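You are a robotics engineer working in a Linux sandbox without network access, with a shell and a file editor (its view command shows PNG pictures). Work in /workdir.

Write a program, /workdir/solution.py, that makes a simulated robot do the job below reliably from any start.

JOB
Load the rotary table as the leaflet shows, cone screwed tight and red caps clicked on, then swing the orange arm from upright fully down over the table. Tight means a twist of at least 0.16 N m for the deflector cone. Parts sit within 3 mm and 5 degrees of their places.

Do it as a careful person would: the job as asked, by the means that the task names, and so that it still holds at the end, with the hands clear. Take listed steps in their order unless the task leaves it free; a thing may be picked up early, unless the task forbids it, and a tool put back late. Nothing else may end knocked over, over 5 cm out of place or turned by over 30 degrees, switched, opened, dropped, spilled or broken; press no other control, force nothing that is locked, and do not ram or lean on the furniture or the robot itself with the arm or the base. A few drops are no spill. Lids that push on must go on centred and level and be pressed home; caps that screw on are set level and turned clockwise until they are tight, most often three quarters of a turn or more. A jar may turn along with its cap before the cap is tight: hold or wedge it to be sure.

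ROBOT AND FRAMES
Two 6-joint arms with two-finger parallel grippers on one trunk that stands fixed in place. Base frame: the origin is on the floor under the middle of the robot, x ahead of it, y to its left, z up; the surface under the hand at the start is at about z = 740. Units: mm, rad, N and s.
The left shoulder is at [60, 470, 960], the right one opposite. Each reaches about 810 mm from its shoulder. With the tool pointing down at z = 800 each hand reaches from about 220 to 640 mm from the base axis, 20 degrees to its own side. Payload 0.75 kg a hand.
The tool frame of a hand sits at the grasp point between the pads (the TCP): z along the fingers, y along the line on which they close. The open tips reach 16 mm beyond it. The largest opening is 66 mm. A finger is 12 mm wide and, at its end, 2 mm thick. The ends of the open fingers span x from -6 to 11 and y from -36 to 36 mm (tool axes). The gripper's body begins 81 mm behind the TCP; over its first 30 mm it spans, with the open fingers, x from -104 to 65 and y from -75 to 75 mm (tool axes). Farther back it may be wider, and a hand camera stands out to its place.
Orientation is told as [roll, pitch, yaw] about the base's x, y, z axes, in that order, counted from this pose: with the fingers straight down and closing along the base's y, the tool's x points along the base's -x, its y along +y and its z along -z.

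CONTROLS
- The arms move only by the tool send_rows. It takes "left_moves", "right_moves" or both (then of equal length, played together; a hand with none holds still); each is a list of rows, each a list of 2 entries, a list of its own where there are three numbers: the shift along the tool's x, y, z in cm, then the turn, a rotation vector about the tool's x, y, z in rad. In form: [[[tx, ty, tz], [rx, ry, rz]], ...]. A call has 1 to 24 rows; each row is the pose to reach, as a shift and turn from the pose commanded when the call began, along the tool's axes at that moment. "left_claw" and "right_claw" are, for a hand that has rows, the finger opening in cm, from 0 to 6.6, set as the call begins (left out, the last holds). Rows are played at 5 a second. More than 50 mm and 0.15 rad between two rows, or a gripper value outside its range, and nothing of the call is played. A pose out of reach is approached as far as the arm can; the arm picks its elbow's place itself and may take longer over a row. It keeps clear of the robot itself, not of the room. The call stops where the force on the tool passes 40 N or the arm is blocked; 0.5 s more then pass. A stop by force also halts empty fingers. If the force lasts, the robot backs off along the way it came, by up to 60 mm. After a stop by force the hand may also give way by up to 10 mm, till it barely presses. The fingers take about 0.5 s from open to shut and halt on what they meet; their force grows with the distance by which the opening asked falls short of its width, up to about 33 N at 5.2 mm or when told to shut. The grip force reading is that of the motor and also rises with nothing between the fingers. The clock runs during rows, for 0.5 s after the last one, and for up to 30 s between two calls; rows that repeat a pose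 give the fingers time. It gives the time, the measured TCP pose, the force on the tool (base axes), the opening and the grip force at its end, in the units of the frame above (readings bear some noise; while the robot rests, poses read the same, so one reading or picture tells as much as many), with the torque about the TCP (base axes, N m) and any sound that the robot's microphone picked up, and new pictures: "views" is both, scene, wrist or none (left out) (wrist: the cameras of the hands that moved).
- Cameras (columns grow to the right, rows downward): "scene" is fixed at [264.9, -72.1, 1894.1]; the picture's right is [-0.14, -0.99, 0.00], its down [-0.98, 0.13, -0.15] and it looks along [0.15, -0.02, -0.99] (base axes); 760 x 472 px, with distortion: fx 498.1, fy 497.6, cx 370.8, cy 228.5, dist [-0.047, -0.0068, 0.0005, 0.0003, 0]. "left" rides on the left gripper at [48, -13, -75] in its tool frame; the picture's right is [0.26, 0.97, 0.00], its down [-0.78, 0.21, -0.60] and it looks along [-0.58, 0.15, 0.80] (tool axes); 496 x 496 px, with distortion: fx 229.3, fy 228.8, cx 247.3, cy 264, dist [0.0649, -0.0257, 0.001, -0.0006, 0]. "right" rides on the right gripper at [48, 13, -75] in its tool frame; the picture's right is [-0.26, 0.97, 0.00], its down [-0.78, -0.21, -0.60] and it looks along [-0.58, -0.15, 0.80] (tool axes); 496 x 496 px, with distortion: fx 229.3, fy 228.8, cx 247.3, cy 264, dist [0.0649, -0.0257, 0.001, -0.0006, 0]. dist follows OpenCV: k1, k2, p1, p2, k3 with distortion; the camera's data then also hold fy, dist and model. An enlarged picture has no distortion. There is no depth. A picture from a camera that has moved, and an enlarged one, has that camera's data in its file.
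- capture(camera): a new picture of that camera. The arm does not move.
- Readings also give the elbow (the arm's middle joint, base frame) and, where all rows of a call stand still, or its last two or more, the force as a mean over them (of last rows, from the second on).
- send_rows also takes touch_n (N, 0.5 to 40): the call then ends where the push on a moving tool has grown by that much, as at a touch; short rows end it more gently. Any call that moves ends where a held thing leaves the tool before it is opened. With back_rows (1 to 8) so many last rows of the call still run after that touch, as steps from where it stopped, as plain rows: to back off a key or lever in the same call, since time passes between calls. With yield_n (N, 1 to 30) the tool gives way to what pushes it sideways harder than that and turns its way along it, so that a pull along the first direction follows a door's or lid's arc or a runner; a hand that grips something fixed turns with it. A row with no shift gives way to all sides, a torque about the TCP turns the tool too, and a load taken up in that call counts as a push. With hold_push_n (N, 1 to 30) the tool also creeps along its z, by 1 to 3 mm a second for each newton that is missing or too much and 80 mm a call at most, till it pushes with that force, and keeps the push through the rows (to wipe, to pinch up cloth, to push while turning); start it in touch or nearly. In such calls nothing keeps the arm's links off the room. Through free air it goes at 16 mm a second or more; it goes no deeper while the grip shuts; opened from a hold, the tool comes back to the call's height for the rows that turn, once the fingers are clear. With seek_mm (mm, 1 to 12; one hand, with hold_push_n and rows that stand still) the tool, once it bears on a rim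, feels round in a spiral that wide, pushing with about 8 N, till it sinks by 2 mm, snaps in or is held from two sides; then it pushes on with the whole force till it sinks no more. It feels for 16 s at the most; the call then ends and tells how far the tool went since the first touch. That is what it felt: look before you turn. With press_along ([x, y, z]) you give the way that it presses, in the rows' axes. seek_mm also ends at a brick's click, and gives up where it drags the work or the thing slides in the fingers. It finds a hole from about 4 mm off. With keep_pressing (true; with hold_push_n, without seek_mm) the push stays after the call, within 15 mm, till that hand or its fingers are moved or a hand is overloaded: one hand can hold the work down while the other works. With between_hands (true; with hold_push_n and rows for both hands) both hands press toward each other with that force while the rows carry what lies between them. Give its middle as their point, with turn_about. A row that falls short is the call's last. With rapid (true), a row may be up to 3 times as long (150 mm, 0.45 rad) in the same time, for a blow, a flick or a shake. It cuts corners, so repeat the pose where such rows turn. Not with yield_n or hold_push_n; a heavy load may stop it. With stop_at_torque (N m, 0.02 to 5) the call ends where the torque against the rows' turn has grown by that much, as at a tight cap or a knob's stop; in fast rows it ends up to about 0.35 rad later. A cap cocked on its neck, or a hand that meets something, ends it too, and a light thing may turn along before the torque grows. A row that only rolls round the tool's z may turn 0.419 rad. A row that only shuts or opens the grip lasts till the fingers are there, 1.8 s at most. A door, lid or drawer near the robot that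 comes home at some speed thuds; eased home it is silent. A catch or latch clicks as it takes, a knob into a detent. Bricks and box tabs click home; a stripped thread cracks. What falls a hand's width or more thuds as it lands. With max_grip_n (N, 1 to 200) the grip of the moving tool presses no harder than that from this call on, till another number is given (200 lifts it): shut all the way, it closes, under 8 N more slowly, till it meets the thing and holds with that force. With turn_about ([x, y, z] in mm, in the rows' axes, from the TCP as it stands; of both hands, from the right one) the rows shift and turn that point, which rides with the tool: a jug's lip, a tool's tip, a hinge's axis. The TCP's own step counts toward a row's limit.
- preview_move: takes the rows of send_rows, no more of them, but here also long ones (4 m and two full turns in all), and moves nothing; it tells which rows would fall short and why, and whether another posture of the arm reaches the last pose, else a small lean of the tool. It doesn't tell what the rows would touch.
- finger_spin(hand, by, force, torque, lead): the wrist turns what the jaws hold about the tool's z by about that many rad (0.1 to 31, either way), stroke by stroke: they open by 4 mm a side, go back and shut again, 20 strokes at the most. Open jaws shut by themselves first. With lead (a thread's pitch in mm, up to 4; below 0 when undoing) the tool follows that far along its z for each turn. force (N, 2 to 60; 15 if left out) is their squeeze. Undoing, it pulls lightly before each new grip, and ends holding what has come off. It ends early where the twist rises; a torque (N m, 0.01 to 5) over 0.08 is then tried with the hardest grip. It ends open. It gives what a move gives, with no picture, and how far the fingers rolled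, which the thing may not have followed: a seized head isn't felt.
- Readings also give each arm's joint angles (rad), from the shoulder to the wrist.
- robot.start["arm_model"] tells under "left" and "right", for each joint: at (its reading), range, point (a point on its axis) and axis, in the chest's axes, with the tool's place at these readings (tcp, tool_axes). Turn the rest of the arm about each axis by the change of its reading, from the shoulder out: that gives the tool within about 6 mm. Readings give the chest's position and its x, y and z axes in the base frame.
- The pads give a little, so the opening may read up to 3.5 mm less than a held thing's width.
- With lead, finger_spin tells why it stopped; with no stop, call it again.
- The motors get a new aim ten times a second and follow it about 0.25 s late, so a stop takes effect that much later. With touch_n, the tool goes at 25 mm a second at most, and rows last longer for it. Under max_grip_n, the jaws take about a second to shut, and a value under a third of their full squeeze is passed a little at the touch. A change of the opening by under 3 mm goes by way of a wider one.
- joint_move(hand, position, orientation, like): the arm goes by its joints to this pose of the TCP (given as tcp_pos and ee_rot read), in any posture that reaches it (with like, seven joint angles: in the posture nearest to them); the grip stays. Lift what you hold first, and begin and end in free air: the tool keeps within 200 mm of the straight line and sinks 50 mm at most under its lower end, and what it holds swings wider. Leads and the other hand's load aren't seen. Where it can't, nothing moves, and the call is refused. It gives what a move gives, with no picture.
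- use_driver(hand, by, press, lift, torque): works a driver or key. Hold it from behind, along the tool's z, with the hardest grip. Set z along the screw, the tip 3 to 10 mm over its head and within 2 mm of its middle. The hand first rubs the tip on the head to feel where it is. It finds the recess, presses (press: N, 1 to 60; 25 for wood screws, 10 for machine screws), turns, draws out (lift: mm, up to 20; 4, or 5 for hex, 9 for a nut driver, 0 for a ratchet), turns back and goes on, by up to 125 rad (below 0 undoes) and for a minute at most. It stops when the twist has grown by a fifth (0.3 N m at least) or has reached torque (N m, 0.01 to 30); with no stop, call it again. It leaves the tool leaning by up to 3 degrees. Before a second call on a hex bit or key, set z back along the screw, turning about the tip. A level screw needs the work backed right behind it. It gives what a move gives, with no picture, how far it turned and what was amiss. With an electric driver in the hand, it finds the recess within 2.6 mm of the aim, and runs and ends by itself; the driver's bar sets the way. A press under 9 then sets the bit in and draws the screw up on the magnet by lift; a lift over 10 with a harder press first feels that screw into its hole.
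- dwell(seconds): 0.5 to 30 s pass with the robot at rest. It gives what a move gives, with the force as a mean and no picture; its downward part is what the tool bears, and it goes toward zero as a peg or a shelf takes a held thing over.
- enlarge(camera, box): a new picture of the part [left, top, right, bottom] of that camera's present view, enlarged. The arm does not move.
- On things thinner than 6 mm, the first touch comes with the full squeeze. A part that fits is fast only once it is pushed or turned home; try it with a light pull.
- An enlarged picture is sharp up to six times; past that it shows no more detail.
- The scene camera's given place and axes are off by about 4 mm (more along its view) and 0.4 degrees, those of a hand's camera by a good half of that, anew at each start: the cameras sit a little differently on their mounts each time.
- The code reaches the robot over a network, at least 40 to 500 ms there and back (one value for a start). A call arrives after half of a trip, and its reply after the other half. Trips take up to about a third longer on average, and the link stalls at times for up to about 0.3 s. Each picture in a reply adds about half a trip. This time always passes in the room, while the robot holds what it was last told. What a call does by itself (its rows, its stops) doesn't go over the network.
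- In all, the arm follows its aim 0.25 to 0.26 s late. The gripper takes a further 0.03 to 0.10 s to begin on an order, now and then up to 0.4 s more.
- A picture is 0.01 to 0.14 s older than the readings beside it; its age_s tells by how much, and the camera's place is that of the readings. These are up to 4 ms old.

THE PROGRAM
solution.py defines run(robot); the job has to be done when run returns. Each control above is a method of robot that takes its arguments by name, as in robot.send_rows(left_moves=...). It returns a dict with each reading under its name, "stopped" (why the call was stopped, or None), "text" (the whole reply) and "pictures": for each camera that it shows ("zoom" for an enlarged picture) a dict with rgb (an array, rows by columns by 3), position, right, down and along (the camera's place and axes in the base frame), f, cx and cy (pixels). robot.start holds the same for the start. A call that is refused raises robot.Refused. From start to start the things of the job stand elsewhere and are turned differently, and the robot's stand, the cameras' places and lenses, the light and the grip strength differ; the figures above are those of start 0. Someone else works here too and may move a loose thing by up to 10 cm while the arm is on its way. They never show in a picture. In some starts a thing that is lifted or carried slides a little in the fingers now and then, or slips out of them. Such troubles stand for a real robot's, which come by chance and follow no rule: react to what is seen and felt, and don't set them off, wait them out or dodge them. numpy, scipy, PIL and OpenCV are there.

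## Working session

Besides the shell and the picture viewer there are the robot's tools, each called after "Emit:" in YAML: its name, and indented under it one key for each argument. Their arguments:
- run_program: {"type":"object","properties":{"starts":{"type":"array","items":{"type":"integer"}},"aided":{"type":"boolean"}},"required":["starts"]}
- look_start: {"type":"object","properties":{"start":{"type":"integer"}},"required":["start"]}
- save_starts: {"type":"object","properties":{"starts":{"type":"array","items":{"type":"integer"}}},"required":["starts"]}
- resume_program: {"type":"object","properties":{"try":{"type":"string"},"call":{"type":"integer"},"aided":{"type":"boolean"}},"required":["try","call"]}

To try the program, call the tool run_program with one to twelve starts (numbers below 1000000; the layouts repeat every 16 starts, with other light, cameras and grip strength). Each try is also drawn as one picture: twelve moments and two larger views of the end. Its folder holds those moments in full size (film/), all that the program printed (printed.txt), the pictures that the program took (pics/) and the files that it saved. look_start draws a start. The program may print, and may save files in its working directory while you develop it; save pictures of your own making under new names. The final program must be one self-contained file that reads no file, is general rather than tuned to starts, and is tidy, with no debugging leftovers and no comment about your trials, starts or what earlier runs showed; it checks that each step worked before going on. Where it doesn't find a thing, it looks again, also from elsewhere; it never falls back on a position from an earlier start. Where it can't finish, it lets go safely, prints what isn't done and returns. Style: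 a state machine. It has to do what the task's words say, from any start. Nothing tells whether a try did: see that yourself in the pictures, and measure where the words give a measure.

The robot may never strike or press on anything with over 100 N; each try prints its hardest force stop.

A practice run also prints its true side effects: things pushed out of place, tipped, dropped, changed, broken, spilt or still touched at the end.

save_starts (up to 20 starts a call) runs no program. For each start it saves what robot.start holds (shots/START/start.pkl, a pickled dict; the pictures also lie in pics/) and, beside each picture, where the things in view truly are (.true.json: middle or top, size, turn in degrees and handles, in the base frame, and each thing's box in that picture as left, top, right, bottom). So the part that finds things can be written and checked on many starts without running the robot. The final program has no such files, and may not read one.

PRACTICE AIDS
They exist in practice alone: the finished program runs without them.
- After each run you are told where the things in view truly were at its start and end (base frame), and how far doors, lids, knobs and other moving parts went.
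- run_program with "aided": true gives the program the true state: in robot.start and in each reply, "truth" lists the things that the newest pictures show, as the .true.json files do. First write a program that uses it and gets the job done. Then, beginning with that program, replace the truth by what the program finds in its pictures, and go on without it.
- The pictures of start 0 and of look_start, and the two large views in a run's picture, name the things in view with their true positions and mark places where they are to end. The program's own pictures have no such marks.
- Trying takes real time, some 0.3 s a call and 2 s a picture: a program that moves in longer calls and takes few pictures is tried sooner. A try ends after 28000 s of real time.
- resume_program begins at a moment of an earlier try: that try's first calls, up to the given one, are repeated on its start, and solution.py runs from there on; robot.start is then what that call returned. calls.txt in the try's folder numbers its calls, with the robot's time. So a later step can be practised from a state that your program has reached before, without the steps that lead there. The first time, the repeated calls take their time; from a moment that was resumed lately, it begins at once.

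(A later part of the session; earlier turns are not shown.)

```bash
cd /workdir; cat src/55_route.py src/60_grasps.py
```

```text
# ---------------------------------------------------------------- routes through free air

PARK = {side: solve_joints(side, pose(hand_axes(-1.5 * s), [30, 230 * s, 1100])) for side, s in (("left", 1), ("right", -1))}
DRAWN_IN = np.array([0.0, 0.25, 1.5, 0.0, 1.3, 0.0])  # a posture in which the arm can swing past everything
LEVERAGE = np.array([650.0, 650.0, 450.0, 200.0, 250.0, 110.0])  # how far a joint moves the hand, in mm per rad


class Air:
    """The free space for an arm on its way between two postures; near them it may be as tight as they are."""

    def __init__(self, arm, obstacles, opening, load, ends, margin):
        self.arm, self.obstacles, self.opening, self.load, self.margin = arm, obstacles, opening, load, margin
        self.ends = [(arm.tool(q), self.room(q)) for q in ends]

    def room(self, q):
        return min(self.obstacles.clearance(self.arm.side, self.arm.tool(q), self.opening, self.load),
                   self.obstacles.arm_clearance(self.arm.side, q + self.arm.calibration[:6]))

    def spare(self, q):
        tool = self.arm.tool(q)
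        return self.room(q) - min([self.margin] + [tight - 1.5 + self.margin / 120 * gap(tool, end)[0] for end, tight in self.ends])

    def reach(self, a, b):
        """The share of the straight way between two postures that is free."""
        length, free, share = np.abs(b - a) @ LEVERAGE + 1e-6, 0.0, 0.0
        while free < 1 and (spare := self.spare(a + share * (b - a))) >= 0:
            free, share = share, min(share + max(2 * spare, 10.0) / length, 1.0)
        return free

    def is_free(self, nodes):
        return all(q is not None for q in nodes) and all(self.reach(a, b) == 1 for a, b in zip(nodes, nodes[1:]))


def raised(arm, q, level, pull):
    """The posture with the hand at least at that level and nearer to the shoulder by at least pull."""
    tool = arm.tool(q)
    inward = unit((SHOULDER[arm.side] - tool[:3, 3]) * [1, 1, 0])
    postures = (arm.joints(shifted(tool, max(level - tool[2, 3], 0) * UP + (pull + more) * inward), q) for more in (0, 15, 40, 80))
    return next((found for found in postures if found is not None), None)


def plain_route(air, start, goal):
    """Up, in, across, out and down, as low and short as is free."""
    near = gap(air.arm.tool(start), air.arm.tool(goal))[0] < 60
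    for level, pull in ((0 if near else 860, 0), (890, 0), (900, 80), (950, 0), (950, 170), (1040, 220)):
        nodes = [start] + [raised(air.arm, q, level, p) for q, p in ((start, 0), (start, pull), (goal, pull), (goal, 0))] + [goal]
        if air.is_free(nodes):
            return nodes
    return None


def winding_route(air, start, goal):
    """Grows branching ways from both ends, towards the drawn-in posture, until they meet; then cuts corners."""
    random = np.random.default_rng(0)
    trees = [[[start]], [[goal]]]

    def grow(tree, target):
        way = min(tree, key=lambda way: np.abs(way[-1] - target) @ LEVERAGE)
        share = air.reach(way[-1], target)
        if share > 0:
            tree.append(way + [way[-1] + (1 if share == 1 else 0.7 * share) * (target - way[-1])])
        return share

    for turn in range(600):
        own, other = trees[turn % 2], trees[1 - turn % 2]
        end = own[random.integers(len(own))][-1]
        hub = DRAWN_IN + end * [1, 0, 0, 0, 0, 1] + random.normal(0, 0.3, 6)
        target = end + random.uniform() ** 2 * (hub - end) + random.normal(0, 1, 6) * random.choice([8, 25, 60]) / LEVERAGE
        if grow(own, np.clip(target, JOINT_LOW + 0.03, JOINT_HIGH - 0.03)) > 0 and grow(other, own[-1][-1]) == 1:
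            nodes = trees[0][-1] + trees[1][-1][-2::-1]
            short = [0]
            while short[-1] < len(nodes) - 1:
                here = short[-1]
                short.append(next(k for k in range(len(nodes) - 1, here, -1) if k == here + 1 or air.is_free([nodes[here], nodes[k]])))
            return [nodes[k] for k in short]
    return None


def plan_route(arm, obstacles, goal, opening, load=None, start=None, margin=16.0):
    """Postures that lead to the goal, and the speed that the room allows at each; or None."""
    start = arm.q if start is None else start
    for planner, share in ((plain_route, 1.0), (winding_route, 1.0), (winding_route, 0.5)):
        air = Air(arm, obstacles, opening, load, (start, goal), margin * share)
        nodes = planner(air, start, goal)
        if nodes:
            path = [q for a, b in zip(nodes, nodes[1:]) for q in np.linspace(a, b, int(np.abs(b - a) @ LEVERAGE / 60) + 2)[1:]]
            return path, np.clip([9 * air.room(q) for q in path], 60, 240)
    return None


def travel(arm, obstacles, goal, opening, load=None, margin=16.0):
    """Takes an arm to a posture through free air. An empty hand opens as told on the way."""
    arm.anchor()
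    route = plan_route(arm, obstacles, goal, opening if load else max(opening, arm.width), load, margin=margin)
    if route is None:
        raise Trouble(f"the {arm.side} arm finds no free way")
    stopped = arm.follow(*route, None if load else opening, rest=1)
    if stopped:
        raise Trouble(stopped)
# ---------------------------------------------------------------- choosing grasps

PINCH = np.array([2.5, 0.0, 12.0])  # the spot between the fingertips that holds a part, in the tool frame
LEANS = (0.0, 0.3, 0.55, 0.7, 0.85, 1.0, 1.2, 1.5, 1.8, 2.1, 2.35)
SPINS = [pose(about_z(angle)) for angle in np.arange(24) * np.pi / 12]
LEAST_ROOM = 2.0
PICK_RISE = 48.0
RELAY_COST = 7.0  # what putting a part down on the way is worth, in the measure of Reach.cost


class Grip:
    """A way to hold a part: pinched at a height and aside from its axis, the tool leaning against that axis."""

    def __init__(self, shape, height, lean, aside=0.0):
        axes = hand_axes(0.0, lean).T
        self.held = pose(axes, PINCH - axes @ [aside, 0, height])
        self.width = 2 * shape.radius_at(height)
        self.cost = 2.5 * abs(lean) + 1.5 * (lean < 0) + 0.7 * (height != shape.pinches[0])


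GRIPS = {shape: [Grip(shape, height, lean) for height in shape.pinches for lean in {s * a for a in LEANS for s in (1, -1)}]
         for shape in NEEDED}


class Reach:
    """A tool pose at which an arm takes or leaves a part. It comes straight in from hover, which lies away from there."""

    def __init__(self, arm, tool, away, opening, room, cost):
        self.arm, self.tool, self.away, self.opening, self.room, self.cost = arm, tool, away, opening, room, cost
        self.hover = arm.joints(shifted(tool, away))


def strain(q):
    """How ill a posture suits fine work."""
    if q is None or q[2] < 0.55 or abs(q[4]) < 0.2 or joint_room(q * [1, 0, 1, 1, 1, 1]) < 0.15:
        return np.inf
    return (15 * max(q[1] - 1.1, 0) + 5 * max(1.0 - q[2], 0) + 1.2 * abs(q[3]) + 6 * max(0.6 - abs(q[4]), 0)
            + 0.25 * abs(q[5]))


def strain_along(arm, tool, away, limit=np.inf):
    """The strain at a tool pose, if the arm can come there straight from away."""
    low = arm.joints(tool) if tool[2, 2] < -0.3 else None
    if strain(low) >= limit:
        return np.inf
    high = arm.joints(shifted(tool, away))
    return strain(low) if strain(high) < np.inf and np.abs(high - low).max() < 0.6 else np.inf


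def room_along(arm, obstacles, tool, away, opening, least=LEAST_ROOM):
    room = obstacles.arm_clearance(arm.side, arm.joints(tool) + arm.calibration[:6]) - 3
    for share in (0, 0.3, 0.65, 1):
        if room >= least:
            room = min(room, obstacles.clearance(arm.side, shifted(tool, share * away), opening))
    return room


def best_reach(arm, obstacles, placed, held, width, rise, limit=np.inf):
    """The best way for an arm to have a held part at a pose, if one costs less than limit."""
    if np.linalg.norm(placed[:3, 3] - SHOULDER[arm.side]) > 830:
        return None
    best, tools = None, placed @ np.array(SPINS) @ inverse(held)
    for cost, tool in sorted(((strain_along(arm, tool, rise * UP, limit), tool) for tool in tools), key=lambda t: t[0]):
        for spare, extra in ((14, 0.0), (8, 2.0)):
            if cost + extra < limit:
                opening = min(width + spare, FULL_OPENING)
                room = room_along(arm, obstacles, tool, rise * UP, opening)
                total = cost + extra + max(9 - room, 0) ** 2 / 8
                if room >= LEAST_ROOM and total < limit:
                    best, limit = Reach(arm, tool, rise * UP, opening, room, total), total
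    return best


def best_of(arm, places, held, width, limit=np.inf):
    """Of places given as (label, obstacles, pose, rise, cost) the best one to reach, as (cost, label, reach)."""
    best = None
    for label, obstacles, placed, rise, cost in places:
        reach = best_reach(arm, obstacles, placed, held, width, rise, limit - cost)
        if reach:
            limit = cost + reach.cost
            best = limit, label, reach
    return best


def tight_pick(arm, obstacles, part, random):
    """A grip and a reach for a part in a corner, from all the ways to turn, roll and shift the hand; or None."""
    shape, placed = part.shape, part.shape.squared(part.placed)
    radius, cloud = shape.radius_at(shape.pinches[0]), part.cloud
    high = np.array([4.0, 1.3 + min(part.tilt, 1.2), min(0.45, 5 / radius), shape.pinches[-1] + 1, 0.27 * radius + 0.5, 14, 1.0])
    low = np.r_[-high[:3], shape.pinches[0], -high[4], 4, -high[6]]

    def attempt(x):
        spin, lean, roll, height, aside, spare, slant = x
        grip = Grip(shape, height, lean, aside)
        tool = placed @ pose(about_z(spin)) @ inverse(grip.held) @ pose(rot([roll, 0, 0]), PINCH) @ pose(None, -PINCH)
        points = apply(inverse(tool), cloud) - PINCH
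        across = points[(points[:, 2] < 8) & (np.abs(points[:, 0]) < 10 + abs(aside)), 1]
        tool = tool @ pose(None, [0, (across.max() + across.min()) / 2, 0])
        away = 36 * rot(slant * tool[:3, 1]) @ unit(UP - tool[:3, 1] * tool[2, 1])
        opening, effort = min(np.ptp(across) + spare, FULL_OPENING), strain_along(arm, tool, away)
        if effort == np.inf:
            return -np.inf, x, None, None
        room = room_along(arm, obstacles, tool, away, opening, -12)
        merit = min(room, spare / 2 + 0.5) - 1.5 * abs(roll) - 0.1 * abs(aside) - 0.5 * abs(slant) - 0.08 * effort
        return merit, x, grip, Reach(arm, tool, away, opening, room, effort)

    tries = sorted(map(attempt, random.uniform(low, high, (4000, 7))), key=lambda t: -t[0])[:8]
    for count, step in ((8, 0.12), (5, 0.06), (3, 0.04), (2, 0.02), (1, 0.01)):
        tries = [found for found in tries[:count] if found[3]]
        for k, _ in product(range(len(tries)), range(70)):
            x = tries[k][1] + random.normal(0, step, 7) * np.r_[1, 1, 1, 3 * (high - low)[3:]]
            tries[k] = max(tries[k], attempt(np.clip(x, low, high)), key=lambda t: t[0])
        tries.sort(key=lambda t: -t[0])
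    return tries[0][2:] if tries and tries[0][3].room > -1.5 else None


class Move:
    """A part to be taken with a grip and brought to a slot."""

    def __init__(self, part, grip, pick, slot, cost):
        self.part, self.grip, self.pick, self.slot, self.cost = part, grip, pick, slot, cost
        self.arm = pick.arm


class Planner:
    """Chooses which part goes where next, by which arm and with which grip."""

    def __init__(self, world, arms):
        self.world, self.arms = world, arms
        self.setbacks = []  # the grips that have failed
        self.settled = set()  # the loose parts that can wait for their turn, or that cannot be helped
        self.random = np.random.default_rng(0)

    def targets(self, part, slots):
        """For each arm, the slots as places for best_of. An arm fills first what the other one reaches worst."""
        rooms, places = [self.world.around(part, slot.placed) for slot in slots], {}
        for arm in self.arms:
            other = SHOULDER[arm.side] * [1, -1, 1]
            spans = np.array([np.linalg.norm(slot.placed[:3, 3] - other) * (slot.guide is not None) for slot in slots])
            places[arm] = [(slot, room, slot.placed, max(slot.entry + 24, 40.0), slot.cost + 0.006 * (spans.max() - span))
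                           for slot, room, span in zip(slots, rooms, spans)]
        return places

    def best_move(self, parts, slots, limit=np.inf, poses=None):
        """The cheapest way to bring one of the parts, all of one shape, to one of the slots."""
        if not slots:
            return None
        shape, best, targets = parts[0].shape, None, self.targets(parts[0], slots)
        poses = poses or [shape.squared(part.placed) for part in parts]
        sources = [(part, self.world.around(part, placed), placed, PICK_RISE, 0.0) for part, placed in zip(parts, poses)]
        choices = [(grip.cost + 2.0 * self.setbacks.count(grip), grip, arm) for grip in GRIPS[shape] for arm in self.arms]
        for base, grip, arm in sorted(choices, key=lambda choice: choice[0]):
            pick = base < limit and best_of(arm, sources, grip.held, grip.width, limit - base)
            place = pick and best_of(arm, targets[arm], grip.held, grip.width, limit - base - pick[0])
            if place:
                limit = base + pick[0] + place[0]
                best = Move(pick[1], grip, pick[2], place[1], limit)
        return best

    def can_take(self, part, world):
        placed = part.shape.squared(part.placed)
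        obstacles = world.around(part, placed)
        return any(best_reach(arm, obstacles, placed, grip.held, grip.width, PICK_RISE)
                   for grip in GRIPS[part.shape] for arm in self.arms)

    def stops(self, part, tilt, clear_of=None):
        """Places on the bench where a part could rest at a tilt, handy to the arms and with room round them."""
        world, shape, centre = self.world, part.shape, self.world.table[:3, 3]
        obstacles = world.obstacles(part)
        grid = np.array(cells(centre, (260, 520), 10.0))
        room = cKDTree(obstacles.points[:, :2]).query(grid[:, :2])[0]
        inside = -world.border.distance(grid * [1, 1, 0])
        shoulders = {min(SHOULDER, key=lambda side: np.linalg.norm(SHOULDER[side] - point)) for point in (part.middle, centre)}
        costs = (sum(np.maximum(np.linalg.norm((grid - SHOULDER[side])[:, :2], axis=1) - 470, 0) for side in shoulders)
                 + 0.2 * np.linalg.norm(grid - centre, axis=1) - 3 * np.minimum(room, 55) - 3 * np.minimum(inside, 45)) / 100
        usable = (room > shape.radius + 14) & (inside > shape.radius + 4 + 15 * (tilt > 0))
        if clear_of is not None:
            usable &= np.linalg.norm((grid - clear_of)[:, :2], axis=1) > 120
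        spots, slots = [], []
        for k in np.flatnonzero(usable)[np.argsort(costs[usable])]:
            spot = np.r_[grid[k, :2], world.floor(grid[k])]
            if len(slots) < 12 + 12 * (tilt > 0) and spot[2] < BENCH_Z + 5 and all(np.linalg.norm(spot - s) > 45 for s in spots):
                spots.append(spot)
                poses = [shape.resting(tilt, heading, spot) for heading in (np.arange(8) * np.pi / 4 if tilt else [0.0])]
                slots += [Slot(shape, placed, cost=costs[k] - costs[usable].min()) for placed in poses
                          if obstacles.tree.query(apply(placed, shape.cloud))[0].min() > 8]
        return slots

    def best_relay(self, part, slots, limit=np.inf):
        """The cheapest move to a free spot from where the part can go on to one of the slots."""
        best = None
        for tilt in part.shape.tilts[part.shape.tilts < part.tilt + 0.5] if self.can_take(part, self.world) else []:
            for stop in self.stops(part, tilt):
                first = self.best_move([part], [stop], limit - RELAY_COST)
                second = first and self.best_move([part], slots, limit - RELAY_COST - first.cost, [stop.placed])
                if second:
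                    first.cost += RELAY_COST + second.cost
                    best, limit = first, first.cost - 1.5
            if best:
                break
        return best

    def put_aside(self, part, most_tilt, clear_of=None):
        """A move that sets a part down on a free spot, as nearly upright as can be."""
        moves = (self.best_move([part], self.stops(part, tilt, clear_of)) for tilt in part.shape.tilts if tilt < most_tilt)
        return next(filter(None, moves), None)

    def best_place(self, arm, part, held, width, slots):
        """Where a held part goes, as (cost, slot, reach): to one of the slots, or else to a free spot."""
        for tilt in [None, *part.shape.tilts]:
            places = slots if tilt is None else self.stops(part, tilt)
            place = places and best_of(arm, self.targets(part, places)[arm], held, width)
            if place:
                return place
        return None

    def free_up(self, part, slots):
        """A move for a part that no plain grip serves: it is tipped half-way up, a neighbour is set aside,
        or it is taken by whatever grip has room."""
        move = self.put_aside(part, part.tilt - 0.5)
        for other in sorted(self.world.loose(), key=lambda other: np.linalg.norm(other.middle - part.middle))[1:]:
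            if not move and np.linalg.norm(other.middle - part.middle) < 90:
                move = self.put_aside(other, other.tilt + 0.5, part.middle)
        if move:
            return move
        obstacles = self.world.around(part, part.placed)
        picks = filter(None, (tight_pick(arm, obstacles, part, self.random) for arm in self.arms))
        for grip, pick in sorted(picks, key=lambda found: -found[1].room):
            place = self.best_place(pick.arm, part, grip.held, grip.width, slots)
            if place:
                return Move(part, grip, pick, place[1], pick.cost + place[0])
        return None

    def is_urgent(self, part):
        """Whether a loose part lies on the rotary table, or could not be taken once that is loaded."""
        if self.world.floor(part.middle) == DISC_Z:
            return True
        later = copy(self.world)
        last = next(k for k, step in enumerate(later.steps) if any(slot.shape is part.shape for slot in step))
        later.parts = [Part(slot.shape, slot.placed) for step in later.steps[:last + 1] for slot in step]
        return np.linalg.norm(part.middle - later.table[:3, 3]) < 300 and not self.can_take(part, later)

    def next_move(self):
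        """What to carry next, or None where nothing can be done."""
        slots = {shape: [slot for slot in self.world.open_slots() if slot.shape is shape] for shape in NEEDED}
        for part in self.world.loose():
            if part not in self.settled and self.is_urgent(part):
                move = (self.best_move([part], slots[part.shape]) or self.put_aside(part, part.tilt + 0.5)
                        or self.free_up(part, slots[part.shape]))
                if move:
                    return move
            self.settled.add(part)
        best, due = None, [part for part in self.world.loose() if slots[part.shape]]
        for shape in NEEDED:
            if parts := self.world.loose(shape):
                best = self.best_move(parts, slots[shape], best.cost if best else np.inf) or best
        for part in due:
            if not best or (best.cost > RELAY_COST + 4 and best.slot.guide):
                best = self.best_relay(part, slots[part.shape], best.cost if best else np.inf) or best
        return best or next(filter(None, (self.free_up(part, slots[part.shape]) for part in due)), None)
```

```bash
cd /workdir; cat src/65_looking.py src/70_setup.py src/80_handling.py
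```

```text
# ---------------------------------------------------------------- close looks from the hand

CLOSE_SCORE = 0.2


def spread_out(points, span):
    return (points[:, None] + circle(span, 0, 4)).reshape(-1, 3)


def turned_about(placed, turn, point):
    return pose(rot(turn), point) @ pose(None, -point) @ placed


def in_the_way(view, hulls, points):
    """The fingers and those of the hulls that hide any of the points, in the camera's axes."""
    return view.fingers + [hull.moved(inverse(view.eye)) for hull in hulls if hull.hides(view.eye[:3, 3], points).any()]


def best_fit(view, shape, starts, span, sigma, hulls, axes=None):
    """Slides a part round each start, level or with axes across the picture, and refines the best places."""
    plane = np.eye(3)[:2] if axes is None else view.eye[:3, :2].T
    hits = [hit for start in starts for hit in slide(view, shape.outline, start, span, 0.8, hulls, 2, plane)]
    fits = [refine(view, shape, placed, sigma, hulls, 1.6, axes) for _, placed in sorted(hits, key=lambda hit: -hit[0])[:4]]
    return max(fits, key=lambda part: part.score, default=Part(shape, starts[0]))


def locate(arm, world, part, span=14.0):
    """Looks for a resting part near where it is thought to be, then also higher up and askew. The part as seen, or None."""
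    shape, region = part.shape, spread_out(part.cloud[::3], span)
    view = arm.look(region, 5.0)
    hulls = in_the_way(view, world.knobs + world.bulk + world.solids(part), region)
    upright = abs(part.placed[2, 2]) > 0.99
    starts = [turned_about(part.placed, turn * UP, part.middle) for turn in (shape.phases if upright else (0, -0.15, 0.15))]
    seen = best_fit(view, shape, starts, span, at_rest(part.placed, 1.5, 0.02), hulls)
    note("locate", view, part, seen, hulls)
    if seen.score < 1.3 * CLOSE_SCORE:
        starts = [shifted(turned_about(start, turn, part.middle), rise * UP)
                  for start in starts[::2] for turn in [np.zeros(3), *circle(0.25, 0, 6)] for rise in (0, 10, 24)]
        askew = best_fit(view, shape, starts, span + 6, at_rest(part.placed, 5.0, 0.12), hulls)
        note("askew", view, part, askew, hulls)
        seen = askew if askew.score > 1.2 * seen.score else seen
    return seen if seen.score > CLOSE_SCORE else None


def pinched(shape, held):
    """A part's pose in the tool frame once the fingers have squeezed it square between them."""
    axis = unit(held[:3, 2] * [1, 0, 1])
    return pose(turn_between(held[:3, 2], axis) @ held[:3, :3], apply(held, shape.middle) * [1, 0, 1] - shape.height / 2 * axis)


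def in_hand(view, shape, held):
    """The pose in the tool frame of a part that was held so but may have slid since, or None."""
    sigma, axes, best = [3, 1, 3, 0.02, 0.12, 0.02], view.tool[:3, :3], None
    axes = np.c_[np.cross(axes[:, 1], axes @ held[:3, 2]), axes[:, 1], axes @ held[:3, 2]]
    for span, pitches in ((4, [0]), (12, np.linspace(-0.6, 0.6, 9))):
        starts = [view.tool @ turned_about(held, [0, pitch, 0], PINCH) @ pose(about_z(phase))
                  for pitch in pitches for phase in shape.phases]
        seen = best_fit(view, shape, starts, span, sigma[:5] + [0.2], view.fingers, rot(rotvec(axes)))
        note("in hand", view, Part(shape, view.tool @ held), seen, view.fingers)
        best = seen if best is None or seen.score > 1.1 * best.score else best
        if best.score > 1.5 * CLOSE_SCORE:
            break
    return inverse(view.tool) @ best.placed if best.score > 0.7 * CLOSE_SCORE else None


def table_offset(view, world, slot, part):
    """How far from its place the hand sees the rotary table round a slot; part is the one that is at or over it."""
    eye, guide = view.eye[:3, 3], slot.guide
    twins = [other for other in world.parts if gap(other.placed, guide.placed)[0] < 3]
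    rings = RINGS.moved(world.table)
    rings = rings.only(~np.any([knob.hides(eye, rings.points, 0.8) for knob in world.knobs], axis=0))
    edges = Edges.join([rings, guide.shape.outline(apply(inverse(guide.placed), eye)).moved(guide.placed)])
    hulls = in_the_way(view, world.bulk + world.solids(*twins) + part.solids, edges.points)
    edges = edges.moved(inverse(slot.placed))
    scale = view.focal[0] / np.linalg.norm(eye - slot.placed[:3, 3])
    fit = fit_edges(view, lambda eye: edges, inverse(view.eye) @ slot.placed, [1.5, 1.5, 1.0, 0.004, 0.004, 0.004],
                    np.maximum(scale * np.array([2.4, 1.6, 1.0, 0.6, 0.5]), 1.5), hulls)
    offset = (view.eye @ fit.placed)[:3, 3] - slot.placed[:3, 3]
    note("offset", view, edges, fit, hulls, offset)
    return offset if fit.share > 0.3 and fit.count > 25 and np.linalg.norm(offset) < 4 else np.zeros(3)


def on_slot(arm, world, part, slot):
    """Looks at a part that should sit in a slot. The part as seen there, seated or stuck higher up, or None."""
    shape, there = part.shape, Part(part.shape, slot.placed)
    region = np.vstack([spread_out(there.cloud[::3], 8.0), apply(slot.guide.placed, circle(34))])
    view = arm.look(region, 5.0)
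    offset = table_offset(view, world, slot, there)
    below = [other for other in world.parts if gap(other.placed, slot.guide.placed)[0] < 3 and other.top < there.top]
    knobs = [knob for knob in world.knobs if shape is not CONE]
    hulls = in_the_way(view, knobs + world.bulk + world.solids(part, *below), there.cloud)
    starts = [shifted(slot.placed, offset + rise * UP) @ pose(about_z(phase))
              for rise in np.arange(-3, slot.entry + 3, 1.5) for phase in shape.phases]
    starts.sort(key=lambda placed: -(support(view, shape.outline, placed, 1.0, hulls) or 0))
    seen = max((refine(view, shape, placed, [0.4, 0.4, 2, 0.015, 0.015, 0.2], hulls, 1.2) for placed in starts[:3]),
               key=lambda part: part.score)
    note("on slot", view, Part(shape, shifted(slot.placed, offset)), seen, hulls)
    seen.placed = shifted(seen.placed, -offset)
    return seen if seen.score > CLOSE_SCORE else None
# ---------------------------------------------------------------- getting to know the workplace

TILE = np.array([90.0, 180.0])  # half the size of the pieces in which the scene camera's picture is searched
SQUARE = 60.0  # half the side of the squares that a hand's camera searches
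SIGHTINGS = 6


class Overhead:
    """The scene camera, set right by the rotary table."""

    def __init__(self, link):
        self.link = link
        self.lens = None
        self.eye = None

    def look(self, points, zoom=6.0):
        """An enlarged picture round the given world points."""
        pixels = np.clip(self.lens.pixels(apply(inverse(self.eye), points)), 0, self.lens.size)
        low, high = pixels.min(0), pixels.max(0)
        half = max(((high - low) / self.lens.size).max(), 1 / zoom) * self.lens.size / 2
        middle = np.clip((low + high) / 2, half, self.lens.size - half)
        view = self.link.picture("scene", np.r_[middle - half, middle + half])
        view.eye = self.eye
        return view

    def find_table(self):
        """The pose of the rotary table, which from then on fixes the world's frame."""
        self.lens = self.link.picture("scene")
        self.eye = self.lens.eye
        rough = seek_rings(self.lens, [self.eye], np.array([480, -100, DISC_Z]), 450, np.radians(np.arange(-28, 29, 4)))
        view = self.look(apply(self.eye @ rough, circle(125)))
        fit = fit_edges(view, lambda eye: RINGS, rough, [20, 20, 12, 0.007, 0.007, 0.1], (14, 9, 6, 4, 3, 2, 2))
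        if fit.share < 0.35:
            raise Trouble("the rotary table was not found")
        seen = self.eye @ fit.placed
        ray = seen[:3, 3] - self.eye[:3, 3]
        table = pose(about_z(np.arctan2(seen[1, 0], seen[0, 0])), seen[:3, 3] + ray * (DISC_Z - seen[2, 3]) / ray[2])
        self.eye = self.lens.eye = table @ inverse(fit.placed)
        return table

    def find_fixtures(self, world):
        for fixture in FIXTURES:
            placed = find_fixture(self.lens, fixture, world)
            if placed is None:
                placed = find_fixture(self.look(apply(world.table, box((-250, 400), (-600, 600), (-48, 0)).corners)), fixture, world)
            if placed is not None and not fixture.bulk:
                placed = refine_fixture(self.look(apply(placed, fixture.cloud * 1.3)), fixture, placed)
            if placed is not None:
                world.add_fixture(fixture, placed)

    def areas(self, world):
        """Enlarged pictures of the rotary table and the bench round it, as (picture, centre, half)."""
        areas = [(self.look(apply(world.table, circle(135))), world.table[:3, 3], (DISC_RADIUS, DISC_RADIUS))]
        for x, y in product((-130, 50, 230), (-360, 0, 360)):
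            centre = apply(world.table, [x, y, BENCH_Z - DISC_Z])
            corners = box(*((-h - 25, h + 25) for h in TILE), (0, 48)).corners + centre
            areas.append((self.look(corners), centre, TILE))
        return areas


def sight_table(arm, world, rough):
    """Looks at the rings from the hand and improves the arm's calibration. True if that worked."""
    centre = world.table[:3, 3]
    distance = np.linalg.norm(centre - (arm.tool() @ arm.mount())[:3, 3])
    view = arm.look(centre + circle(125 + 0.12 * distance * rough))
    placed = inverse(view.eye) @ world.table
    scale = max(view.focal[0] / distance, 0.8)
    if rough:
        eyes = [shifted(view.eye, rise * UP) @ pose(rot([pitch, 0, roll]))
                for rise, pitch, roll in product((-30, -15, 0, 15, 30), (-0.09, -0.03, 0.03, 0.09), (-0.07, 0, 0.07))]
        turns = rotvec(world.table[:3, :3])[2] + np.radians([-7, -3.5, 0, 3.5, 7])
        placed = fit_edges(view, lambda eye: RINGS, seek_rings(view, eyes, centre, 40 + distance // 16 * 2, turns),
                           [20, 20, 20, 0.1, 0.1, 0.1], scale * np.array([8, 6, 5, 4])).placed
    hulls = view.fingers + [hull.moved(placed) for hull in TABLE_KNOBS + TABLE_BULK[1:]]
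    fit = fit_edges(view, lambda eye: RINGS, placed, [10, 10, 10, 0.05, 0.05, 0.05], (4 * scale, 2.5 * scale, 3, 2, 2), hulls)
    good = fit.share > 0.45 and fit.count > 110
    note("sight", arm.side, view, fit, world.table, good)
    if good:
        arm.learn(view.q, world.table, fit)
    return good


def viewpoints(arm, points, obstacles, hulls=(), seed=0):
    """Postures with room round the hand from which its camera looks at the points, each with the share of them that it sees."""
    centre = points.mean(0)
    outward = np.arctan2(*(centre - SHOULDER[arm.side])[1::-1])
    fingers = [hull.moved(inverse(arm.mount())) for hull in finger_hulls(FULL_OPENING)]
    low, high = [-2.3, 0.1, 0.0, -0.5, -0.4, -0.9], [2.3, 1.1, 1.0, 0.5, 0.4, 0.9]
    for turn, slant, share, lean, roll, twist in np.random.default_rng(seed).uniform(low, high, (6000, 6)):
        distance = 190 + 380 * share * slant ** 2
        axes = hand_axes(outward + turn, slant + lean - 0.3) @ rot([roll, 0, 0]) @ about_z(twist)
        eye = centre - distance * (about_z(outward + turn) @ [np.sin(slant), 0, -np.cos(slant)])
        tool = pose(axes, eye - axes @ arm.mount()[:3, 3])
        q = arm.joints(tool)
        if q is not None and q[4] > 0.3 and joint_room(q) > 0.15:
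            local = apply(inverse(tool @ arm.mount()), points)
            seen = arm.lens.inside(arm.lens.pixels(local), 40) & (local[:, 2] > 10)
            seen &= ~np.any([hull.hides(np.zeros(3), local, 2) for hull in fingers] + [hull.hides(eye, points) for hull in hulls], axis=0)
            if seen.mean() > 0.3 and min(obstacles.clearance(arm.side, tool, FULL_OPENING), obstacles.arm_clearance(arm.side, q)) >= 39:
                yield q, seen.mean()


def search_squares(world, eye):
    """The workplace in squares, as their middles and the points in them to look at; first those that are hidden from the eye."""
    centre, squares = world.table[:3, 3], []
    for middle in cells(apply(world.table, [50, 0, BENCH_Z - DISC_Z]), (270, 540), SQUARE):
        points = np.array([point + 10 * UP for point in cells(middle, (SQUARE, SQUARE), 6.0) if world.floor(point) < DISC_Z])
        points = points[np.all([hull.distance(points) > 8 for hull in world.bulk], axis=0)] if len(points) else points
        if len(points) > 10:
            hidden = np.any([hull.hides(eye, points) for hull in world.bulk], axis=0)
            squares.append((hidden.sum() - np.linalg.norm(middle - centre) / 1000, middle, points[hidden] if hidden.sum() > 4 else points))
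    squares += [(4, middle, middle + circle(40, 10)) for middle in cells(centre, (DISC_RADIUS, DISC_RADIUS), SQUARE - 5)]
    return [square[1:] for square in sorted(squares, key=lambda square: -square[0])]


def calibrate(arm, world):
    """Shows the rings to the hand's camera from the postures that tell the most. True if enough were seen."""
    def slopes(q):
        placed = inverse(arm.tool(q) @ arm.mount()) @ world.table
        noise = np.repeat([0.4, 0.002], 3) * (np.linalg.norm(placed[:3, 3]) / 220) ** 1.5
        errors = [inverse(world.table) @ arm.tool(q, c) @ arm.mount(c) @ placed
                  for c in arm.calibration + np.diag(CALIBRATION_SIGMA) / 100]
        return np.array([np.r_[e[:3, 3], rotvec(e[:3, :3])] / noise * 100 for e in errors]).T

    def worth(choice):
        q, slope = choice
        return np.linalg.slogdet(known + slope.T @ slope)[1] - 0.5 * np.abs(q - arm.q).max()

    obstacles = world.obstacles(floor=BENCH_Z + 95)
    postures = (q for q, share in viewpoints(arm, apply(world.table, SOCKETS), obstacles) if share > 0.8)
    choices = [(q, slopes(q)) for q in islice(postures, 150)]
    known = np.eye(len(CALIBRATION_SIGMA))
    for _ in range(2 * SIGHTINGS):
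        if len(arm.sightings) >= SIGHTINGS or not choices:
            break
        choices.sort(key=worth)
        q, slope = choices.pop()
        route = plan_route(arm, obstacles, q, FULL_OPENING, margin=38.0 if len(arm.sightings) < 2 else 24.0)
        if route and not arm.follow(*route, FULL_OPENING, rest=2) and sight_table(arm, world, len(arm.sightings) < 3):
            known = known + slope.T @ slope
    return len(arm.sightings) >= 4
# ---------------------------------------------------------------- handling parts

PAD_GIVE = 1.2  # by how much the opening reads less than the width of what is held
DITHER = np.vstack([np.zeros(3), circle(1.5, 0, 3)])


def aligned(tool, old, new, point=(0, 0, 0)):
    """The tool pose that stands to a part at new as it stood to it at old, turned no more than it must be."""
    turn = turn_between(old[:3, 2], new[:3, 2])
    return pose(turn @ tool[:3, :3], apply(new, point) + turn @ (tool[:3, 3] - apply(old, point)))


def holds(arm, width):
    return abs(arm.width + PAD_GIVE - width) < 3.0


def close_on(arm, tool, away, width, force=200.0, halts=(12, 0)):
    """Brings the open fingers in to a tool pose and shuts them on what should be of that width."""
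    arm.come_in(tool, away, halts, 60.0)
    if np.linalg.norm(apply(arm.tool(), PINCH) - apply(tool, PINCH)) > 2.0:
        arm.come_in(tool, away, [0], 40.0)
    note("at", apply(arm.tool(), PINCH) - apply(tool, PINCH))
    if (apply(arm.tool(), PINCH) - apply(tool, PINCH)) @ unit(away) > 4.5:
        raise Trouble("the fingers met something on the way in")
    arm.grip(force)
    if not holds(arm, width):
        raise Trouble(f"the fingers shut to {arm.width:.0f} mm, not on the {width:.0f} mm expected")


def insert(arm, slot, tool, held):
    """Lowers a held part into its slot and presses it home. True if it got there."""
    def rise():
        note("rise", (arm.tool() @ held)[:3, 3] - foot, arm.read("force"), arm.width)
        return (arm.tool() @ held)[2, 3] - foot[2]

    foot, clicks = (tool @ held)[:3, 3], slot.shape is CAP
    for halt in (9.0, 5.5, 2.5):
        arm.come_in(tool, UP, [slot.entry + halt], 45.0)
        if np.linalg.norm(((arm.tool() @ held)[:3, 3] - foot)[:2]) < 0.6 or rise() < slot.entry + 3.5:
            break
    arm.link.heard = ""
    arm.come_in(tool, UP, [max(slot.entry - 7, 0)], 25.0)
    if rise() > slot.entry - 2.5:
        return False
    arm.come_in(tool, UP, [0], 40.0)
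    for force in slot.push + np.array([0, 0, 6, 12]):
        arm.press(force, foot)
        if rise() < 1.5 and (not clicks or "snap" in arm.link.heard):
            return True
    return False


def set_down(arm, tool, held):
    arm.come_in(tool, UP, (8, -0.5), 50.0)
    arm.press(1.5, (tool @ held)[:3, 3])


# ---------------------------------------------------------------- screwing the cone on

SCREW_GRIP = Grip(CONE, 9.0, 0.0, -PINCH[0])
SCREW_OPENING = 48.0
STROKE = 2.6  # the wrist turns from this far to one side to as far to the other
PITCH = 1.25
FIRM_TWIST = 0.3  # what the wrist must read, its own friction included, for the cone to be tight for sure


def wound_back(arm, table, height):
    """The tool pose, with the wrist turned back, at which to grip the cone when its foot is at a height; or None."""
    for spin in SPINS[::8]:
        q = arm.joints(table @ pose(None, height * UP) @ spin @ inverse(SCREW_GRIP.held))
        if q is not None:
            return arm.tool(np.r_[q[:5], -STROKE])
    return None


def stroke(arm):
    """Turns the gripped cone clockwise, in small steps once it resists. True if it is tight before the wrist has to go back."""
    wary, firm = 0, 0
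    for _ in range(60):
        left = STROKE - arm.q[5]
        if firm == 2 or left < (0.1 if not wary else -0.25):
            break
        stopped = arm.roll(0.045, 0.025) if wary else arm.roll(min(left, 2.7), 0.12, stop_at_torque=0.12)
        if stopped and "torque" not in stopped:
            raise Trouble(stopped)
        twist = arm.read("wrist_torque")[2]
        note("twist", arm.q[5], twist, bool(stopped), arm.tool()[:3, 3], arm.read("force"))
        wary = 3 if stopped or twist > 0.16 else max(wary - 1, 0)
        firm = firm + 1 if twist >= FIRM_TWIST else 0
    return firm == 2


def tighten(arm, table, height):
    """Screws the cone down, stroke by stroke, from a height. The hand starts and ends open."""
    for _ in range(7):
        close_on(arm, wound_back(arm, table, height), UP, SCREW_GRIP.width, 22.0, (12, 5, 0))
        arm.press(2.0, table[:3, 3])
        tight = stroke(arm)
        height = max(height - PITCH * STROKE / np.pi, HUB_TOP)
        arm.let_go(SCREW_OPENING)
        if tight:
            return
        arm.roll(-STROKE - arm.q[5], 0.4)
    raise Trouble("the cone does not get tight")


# ---------------------------------------------------------------- swinging the lever

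LEVER_OPENING = 50.0
LEVER_DOWN = np.radians(87.0)
LEVER_AIM = np.radians(93.0)  # a little past its stop


def on_handle(world, angle, spin, lean):
    """The tool pose that pinches the handle; the handle can pivot between the fingers, which changes the lean."""
    return world.lever(angle) @ spin @ pose(hand_axes(0.0, lean), 178 * UP) @ pose(None, -PINCH * [1, 1, 0.5])


def plan_swing(arm, world, start):
    """The best way to take the lever down from an angle, as (cost, tool poses); or None."""
    angles = np.linspace(start, LEVER_AIM, 13)
    fixed = world.obstacles("lever").points
    rooms = [Obstacles([fixed, apply(world.lever(angle), BAR_CLOUD)], DISC_Z) for angle in angles]

    def cost(k, spin, lean):
        tool = on_handle(world, angles[k], spin, lean)
        away = -60 * tool[:3, 2] * (k in (0, 12))
        effort = max(strain(arm.joints(tool)), strain(arm.joints(shifted(tool, away))))
        room = room_along(arm, rooms[k], tool, away, LEVER_OPENING if away.any() else 22.0) if effort < np.inf else 0
        return effort + max(12 - room, 0) / 2 + 2 * abs(tool[2, 2] + 0.45) if room >= LEAST_ROOM else np.inf

    choices = []
    for spin in SPINS:
        first, last = ([(cost(k, spin, lean), lean) for lean in np.arange(-2.0, 2.1, 0.2)] for k in (0, 12))
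        choices += [(a + b + abs(end - begin) + 4 * abs(spin[1, 0]), spin, begin, end)
                    for (a, begin), (b, end) in product(first, last) if a + b < np.inf and abs(end - begin) < 1.7]
    for total, spin, begin, end in sorted(choices, key=lambda choice: choice[0])[:60]:
        leans = np.linspace(begin, end, 13)
        tools = [on_handle(world, angle, spin, lean) for angle, lean in zip(angles, leans)]
        if (all(cost(k, spin, leans[k]) < np.inf for k in range(1, 12))
                and np.abs(np.diff([arm.joints(tool) for tool in tools], axis=0)).max() < 0.5):
            return total, tools
    return None


def lever_outline(eye):
    nozzle = pose(about_y(-np.pi / 2), [0, 0, 140])
    bar = [line([x, y, 25], [x, y, 154], 3.0, weight=0.5) for x, y in product((-11.5, 11.5), repeat=2)
           if (eye[0] * x > 130) != (eye[1] * y > 130)]
    return Edges.join([HANDLE.outline(eye), NOZZLE.outline(apply(inverse(nozzle), eye)).moved(nozzle)] + bar)


def lever_angle(view, world):
    """How far down the lever is in a picture, or None where it does not show."""
    def score(angle):
        return support(view, lever_outline, world.lever(angle), 1.0, view.fingers) or 0.0

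    rough = max(np.radians(np.arange(-3, 94, 0.5)), key=score)
    fit = fit_edges(view, lever_outline, inverse(view.eye) @ world.lever(rough), [0.7, 0.7, 0.7, 0.003, 0.03, 0.003],
                    (6, 4, 3, 2, 2), view.fingers)
    bar = (inverse(world.table) @ view.eye @ fit.placed)[:3, 2]
    note("lever", view, fit, np.degrees([rough, np.arctan2(-bar[0], bar[2])]), score(rough))
    return np.arctan2(-bar[0], bar[2]) if fit.share > 0.25 else None
```

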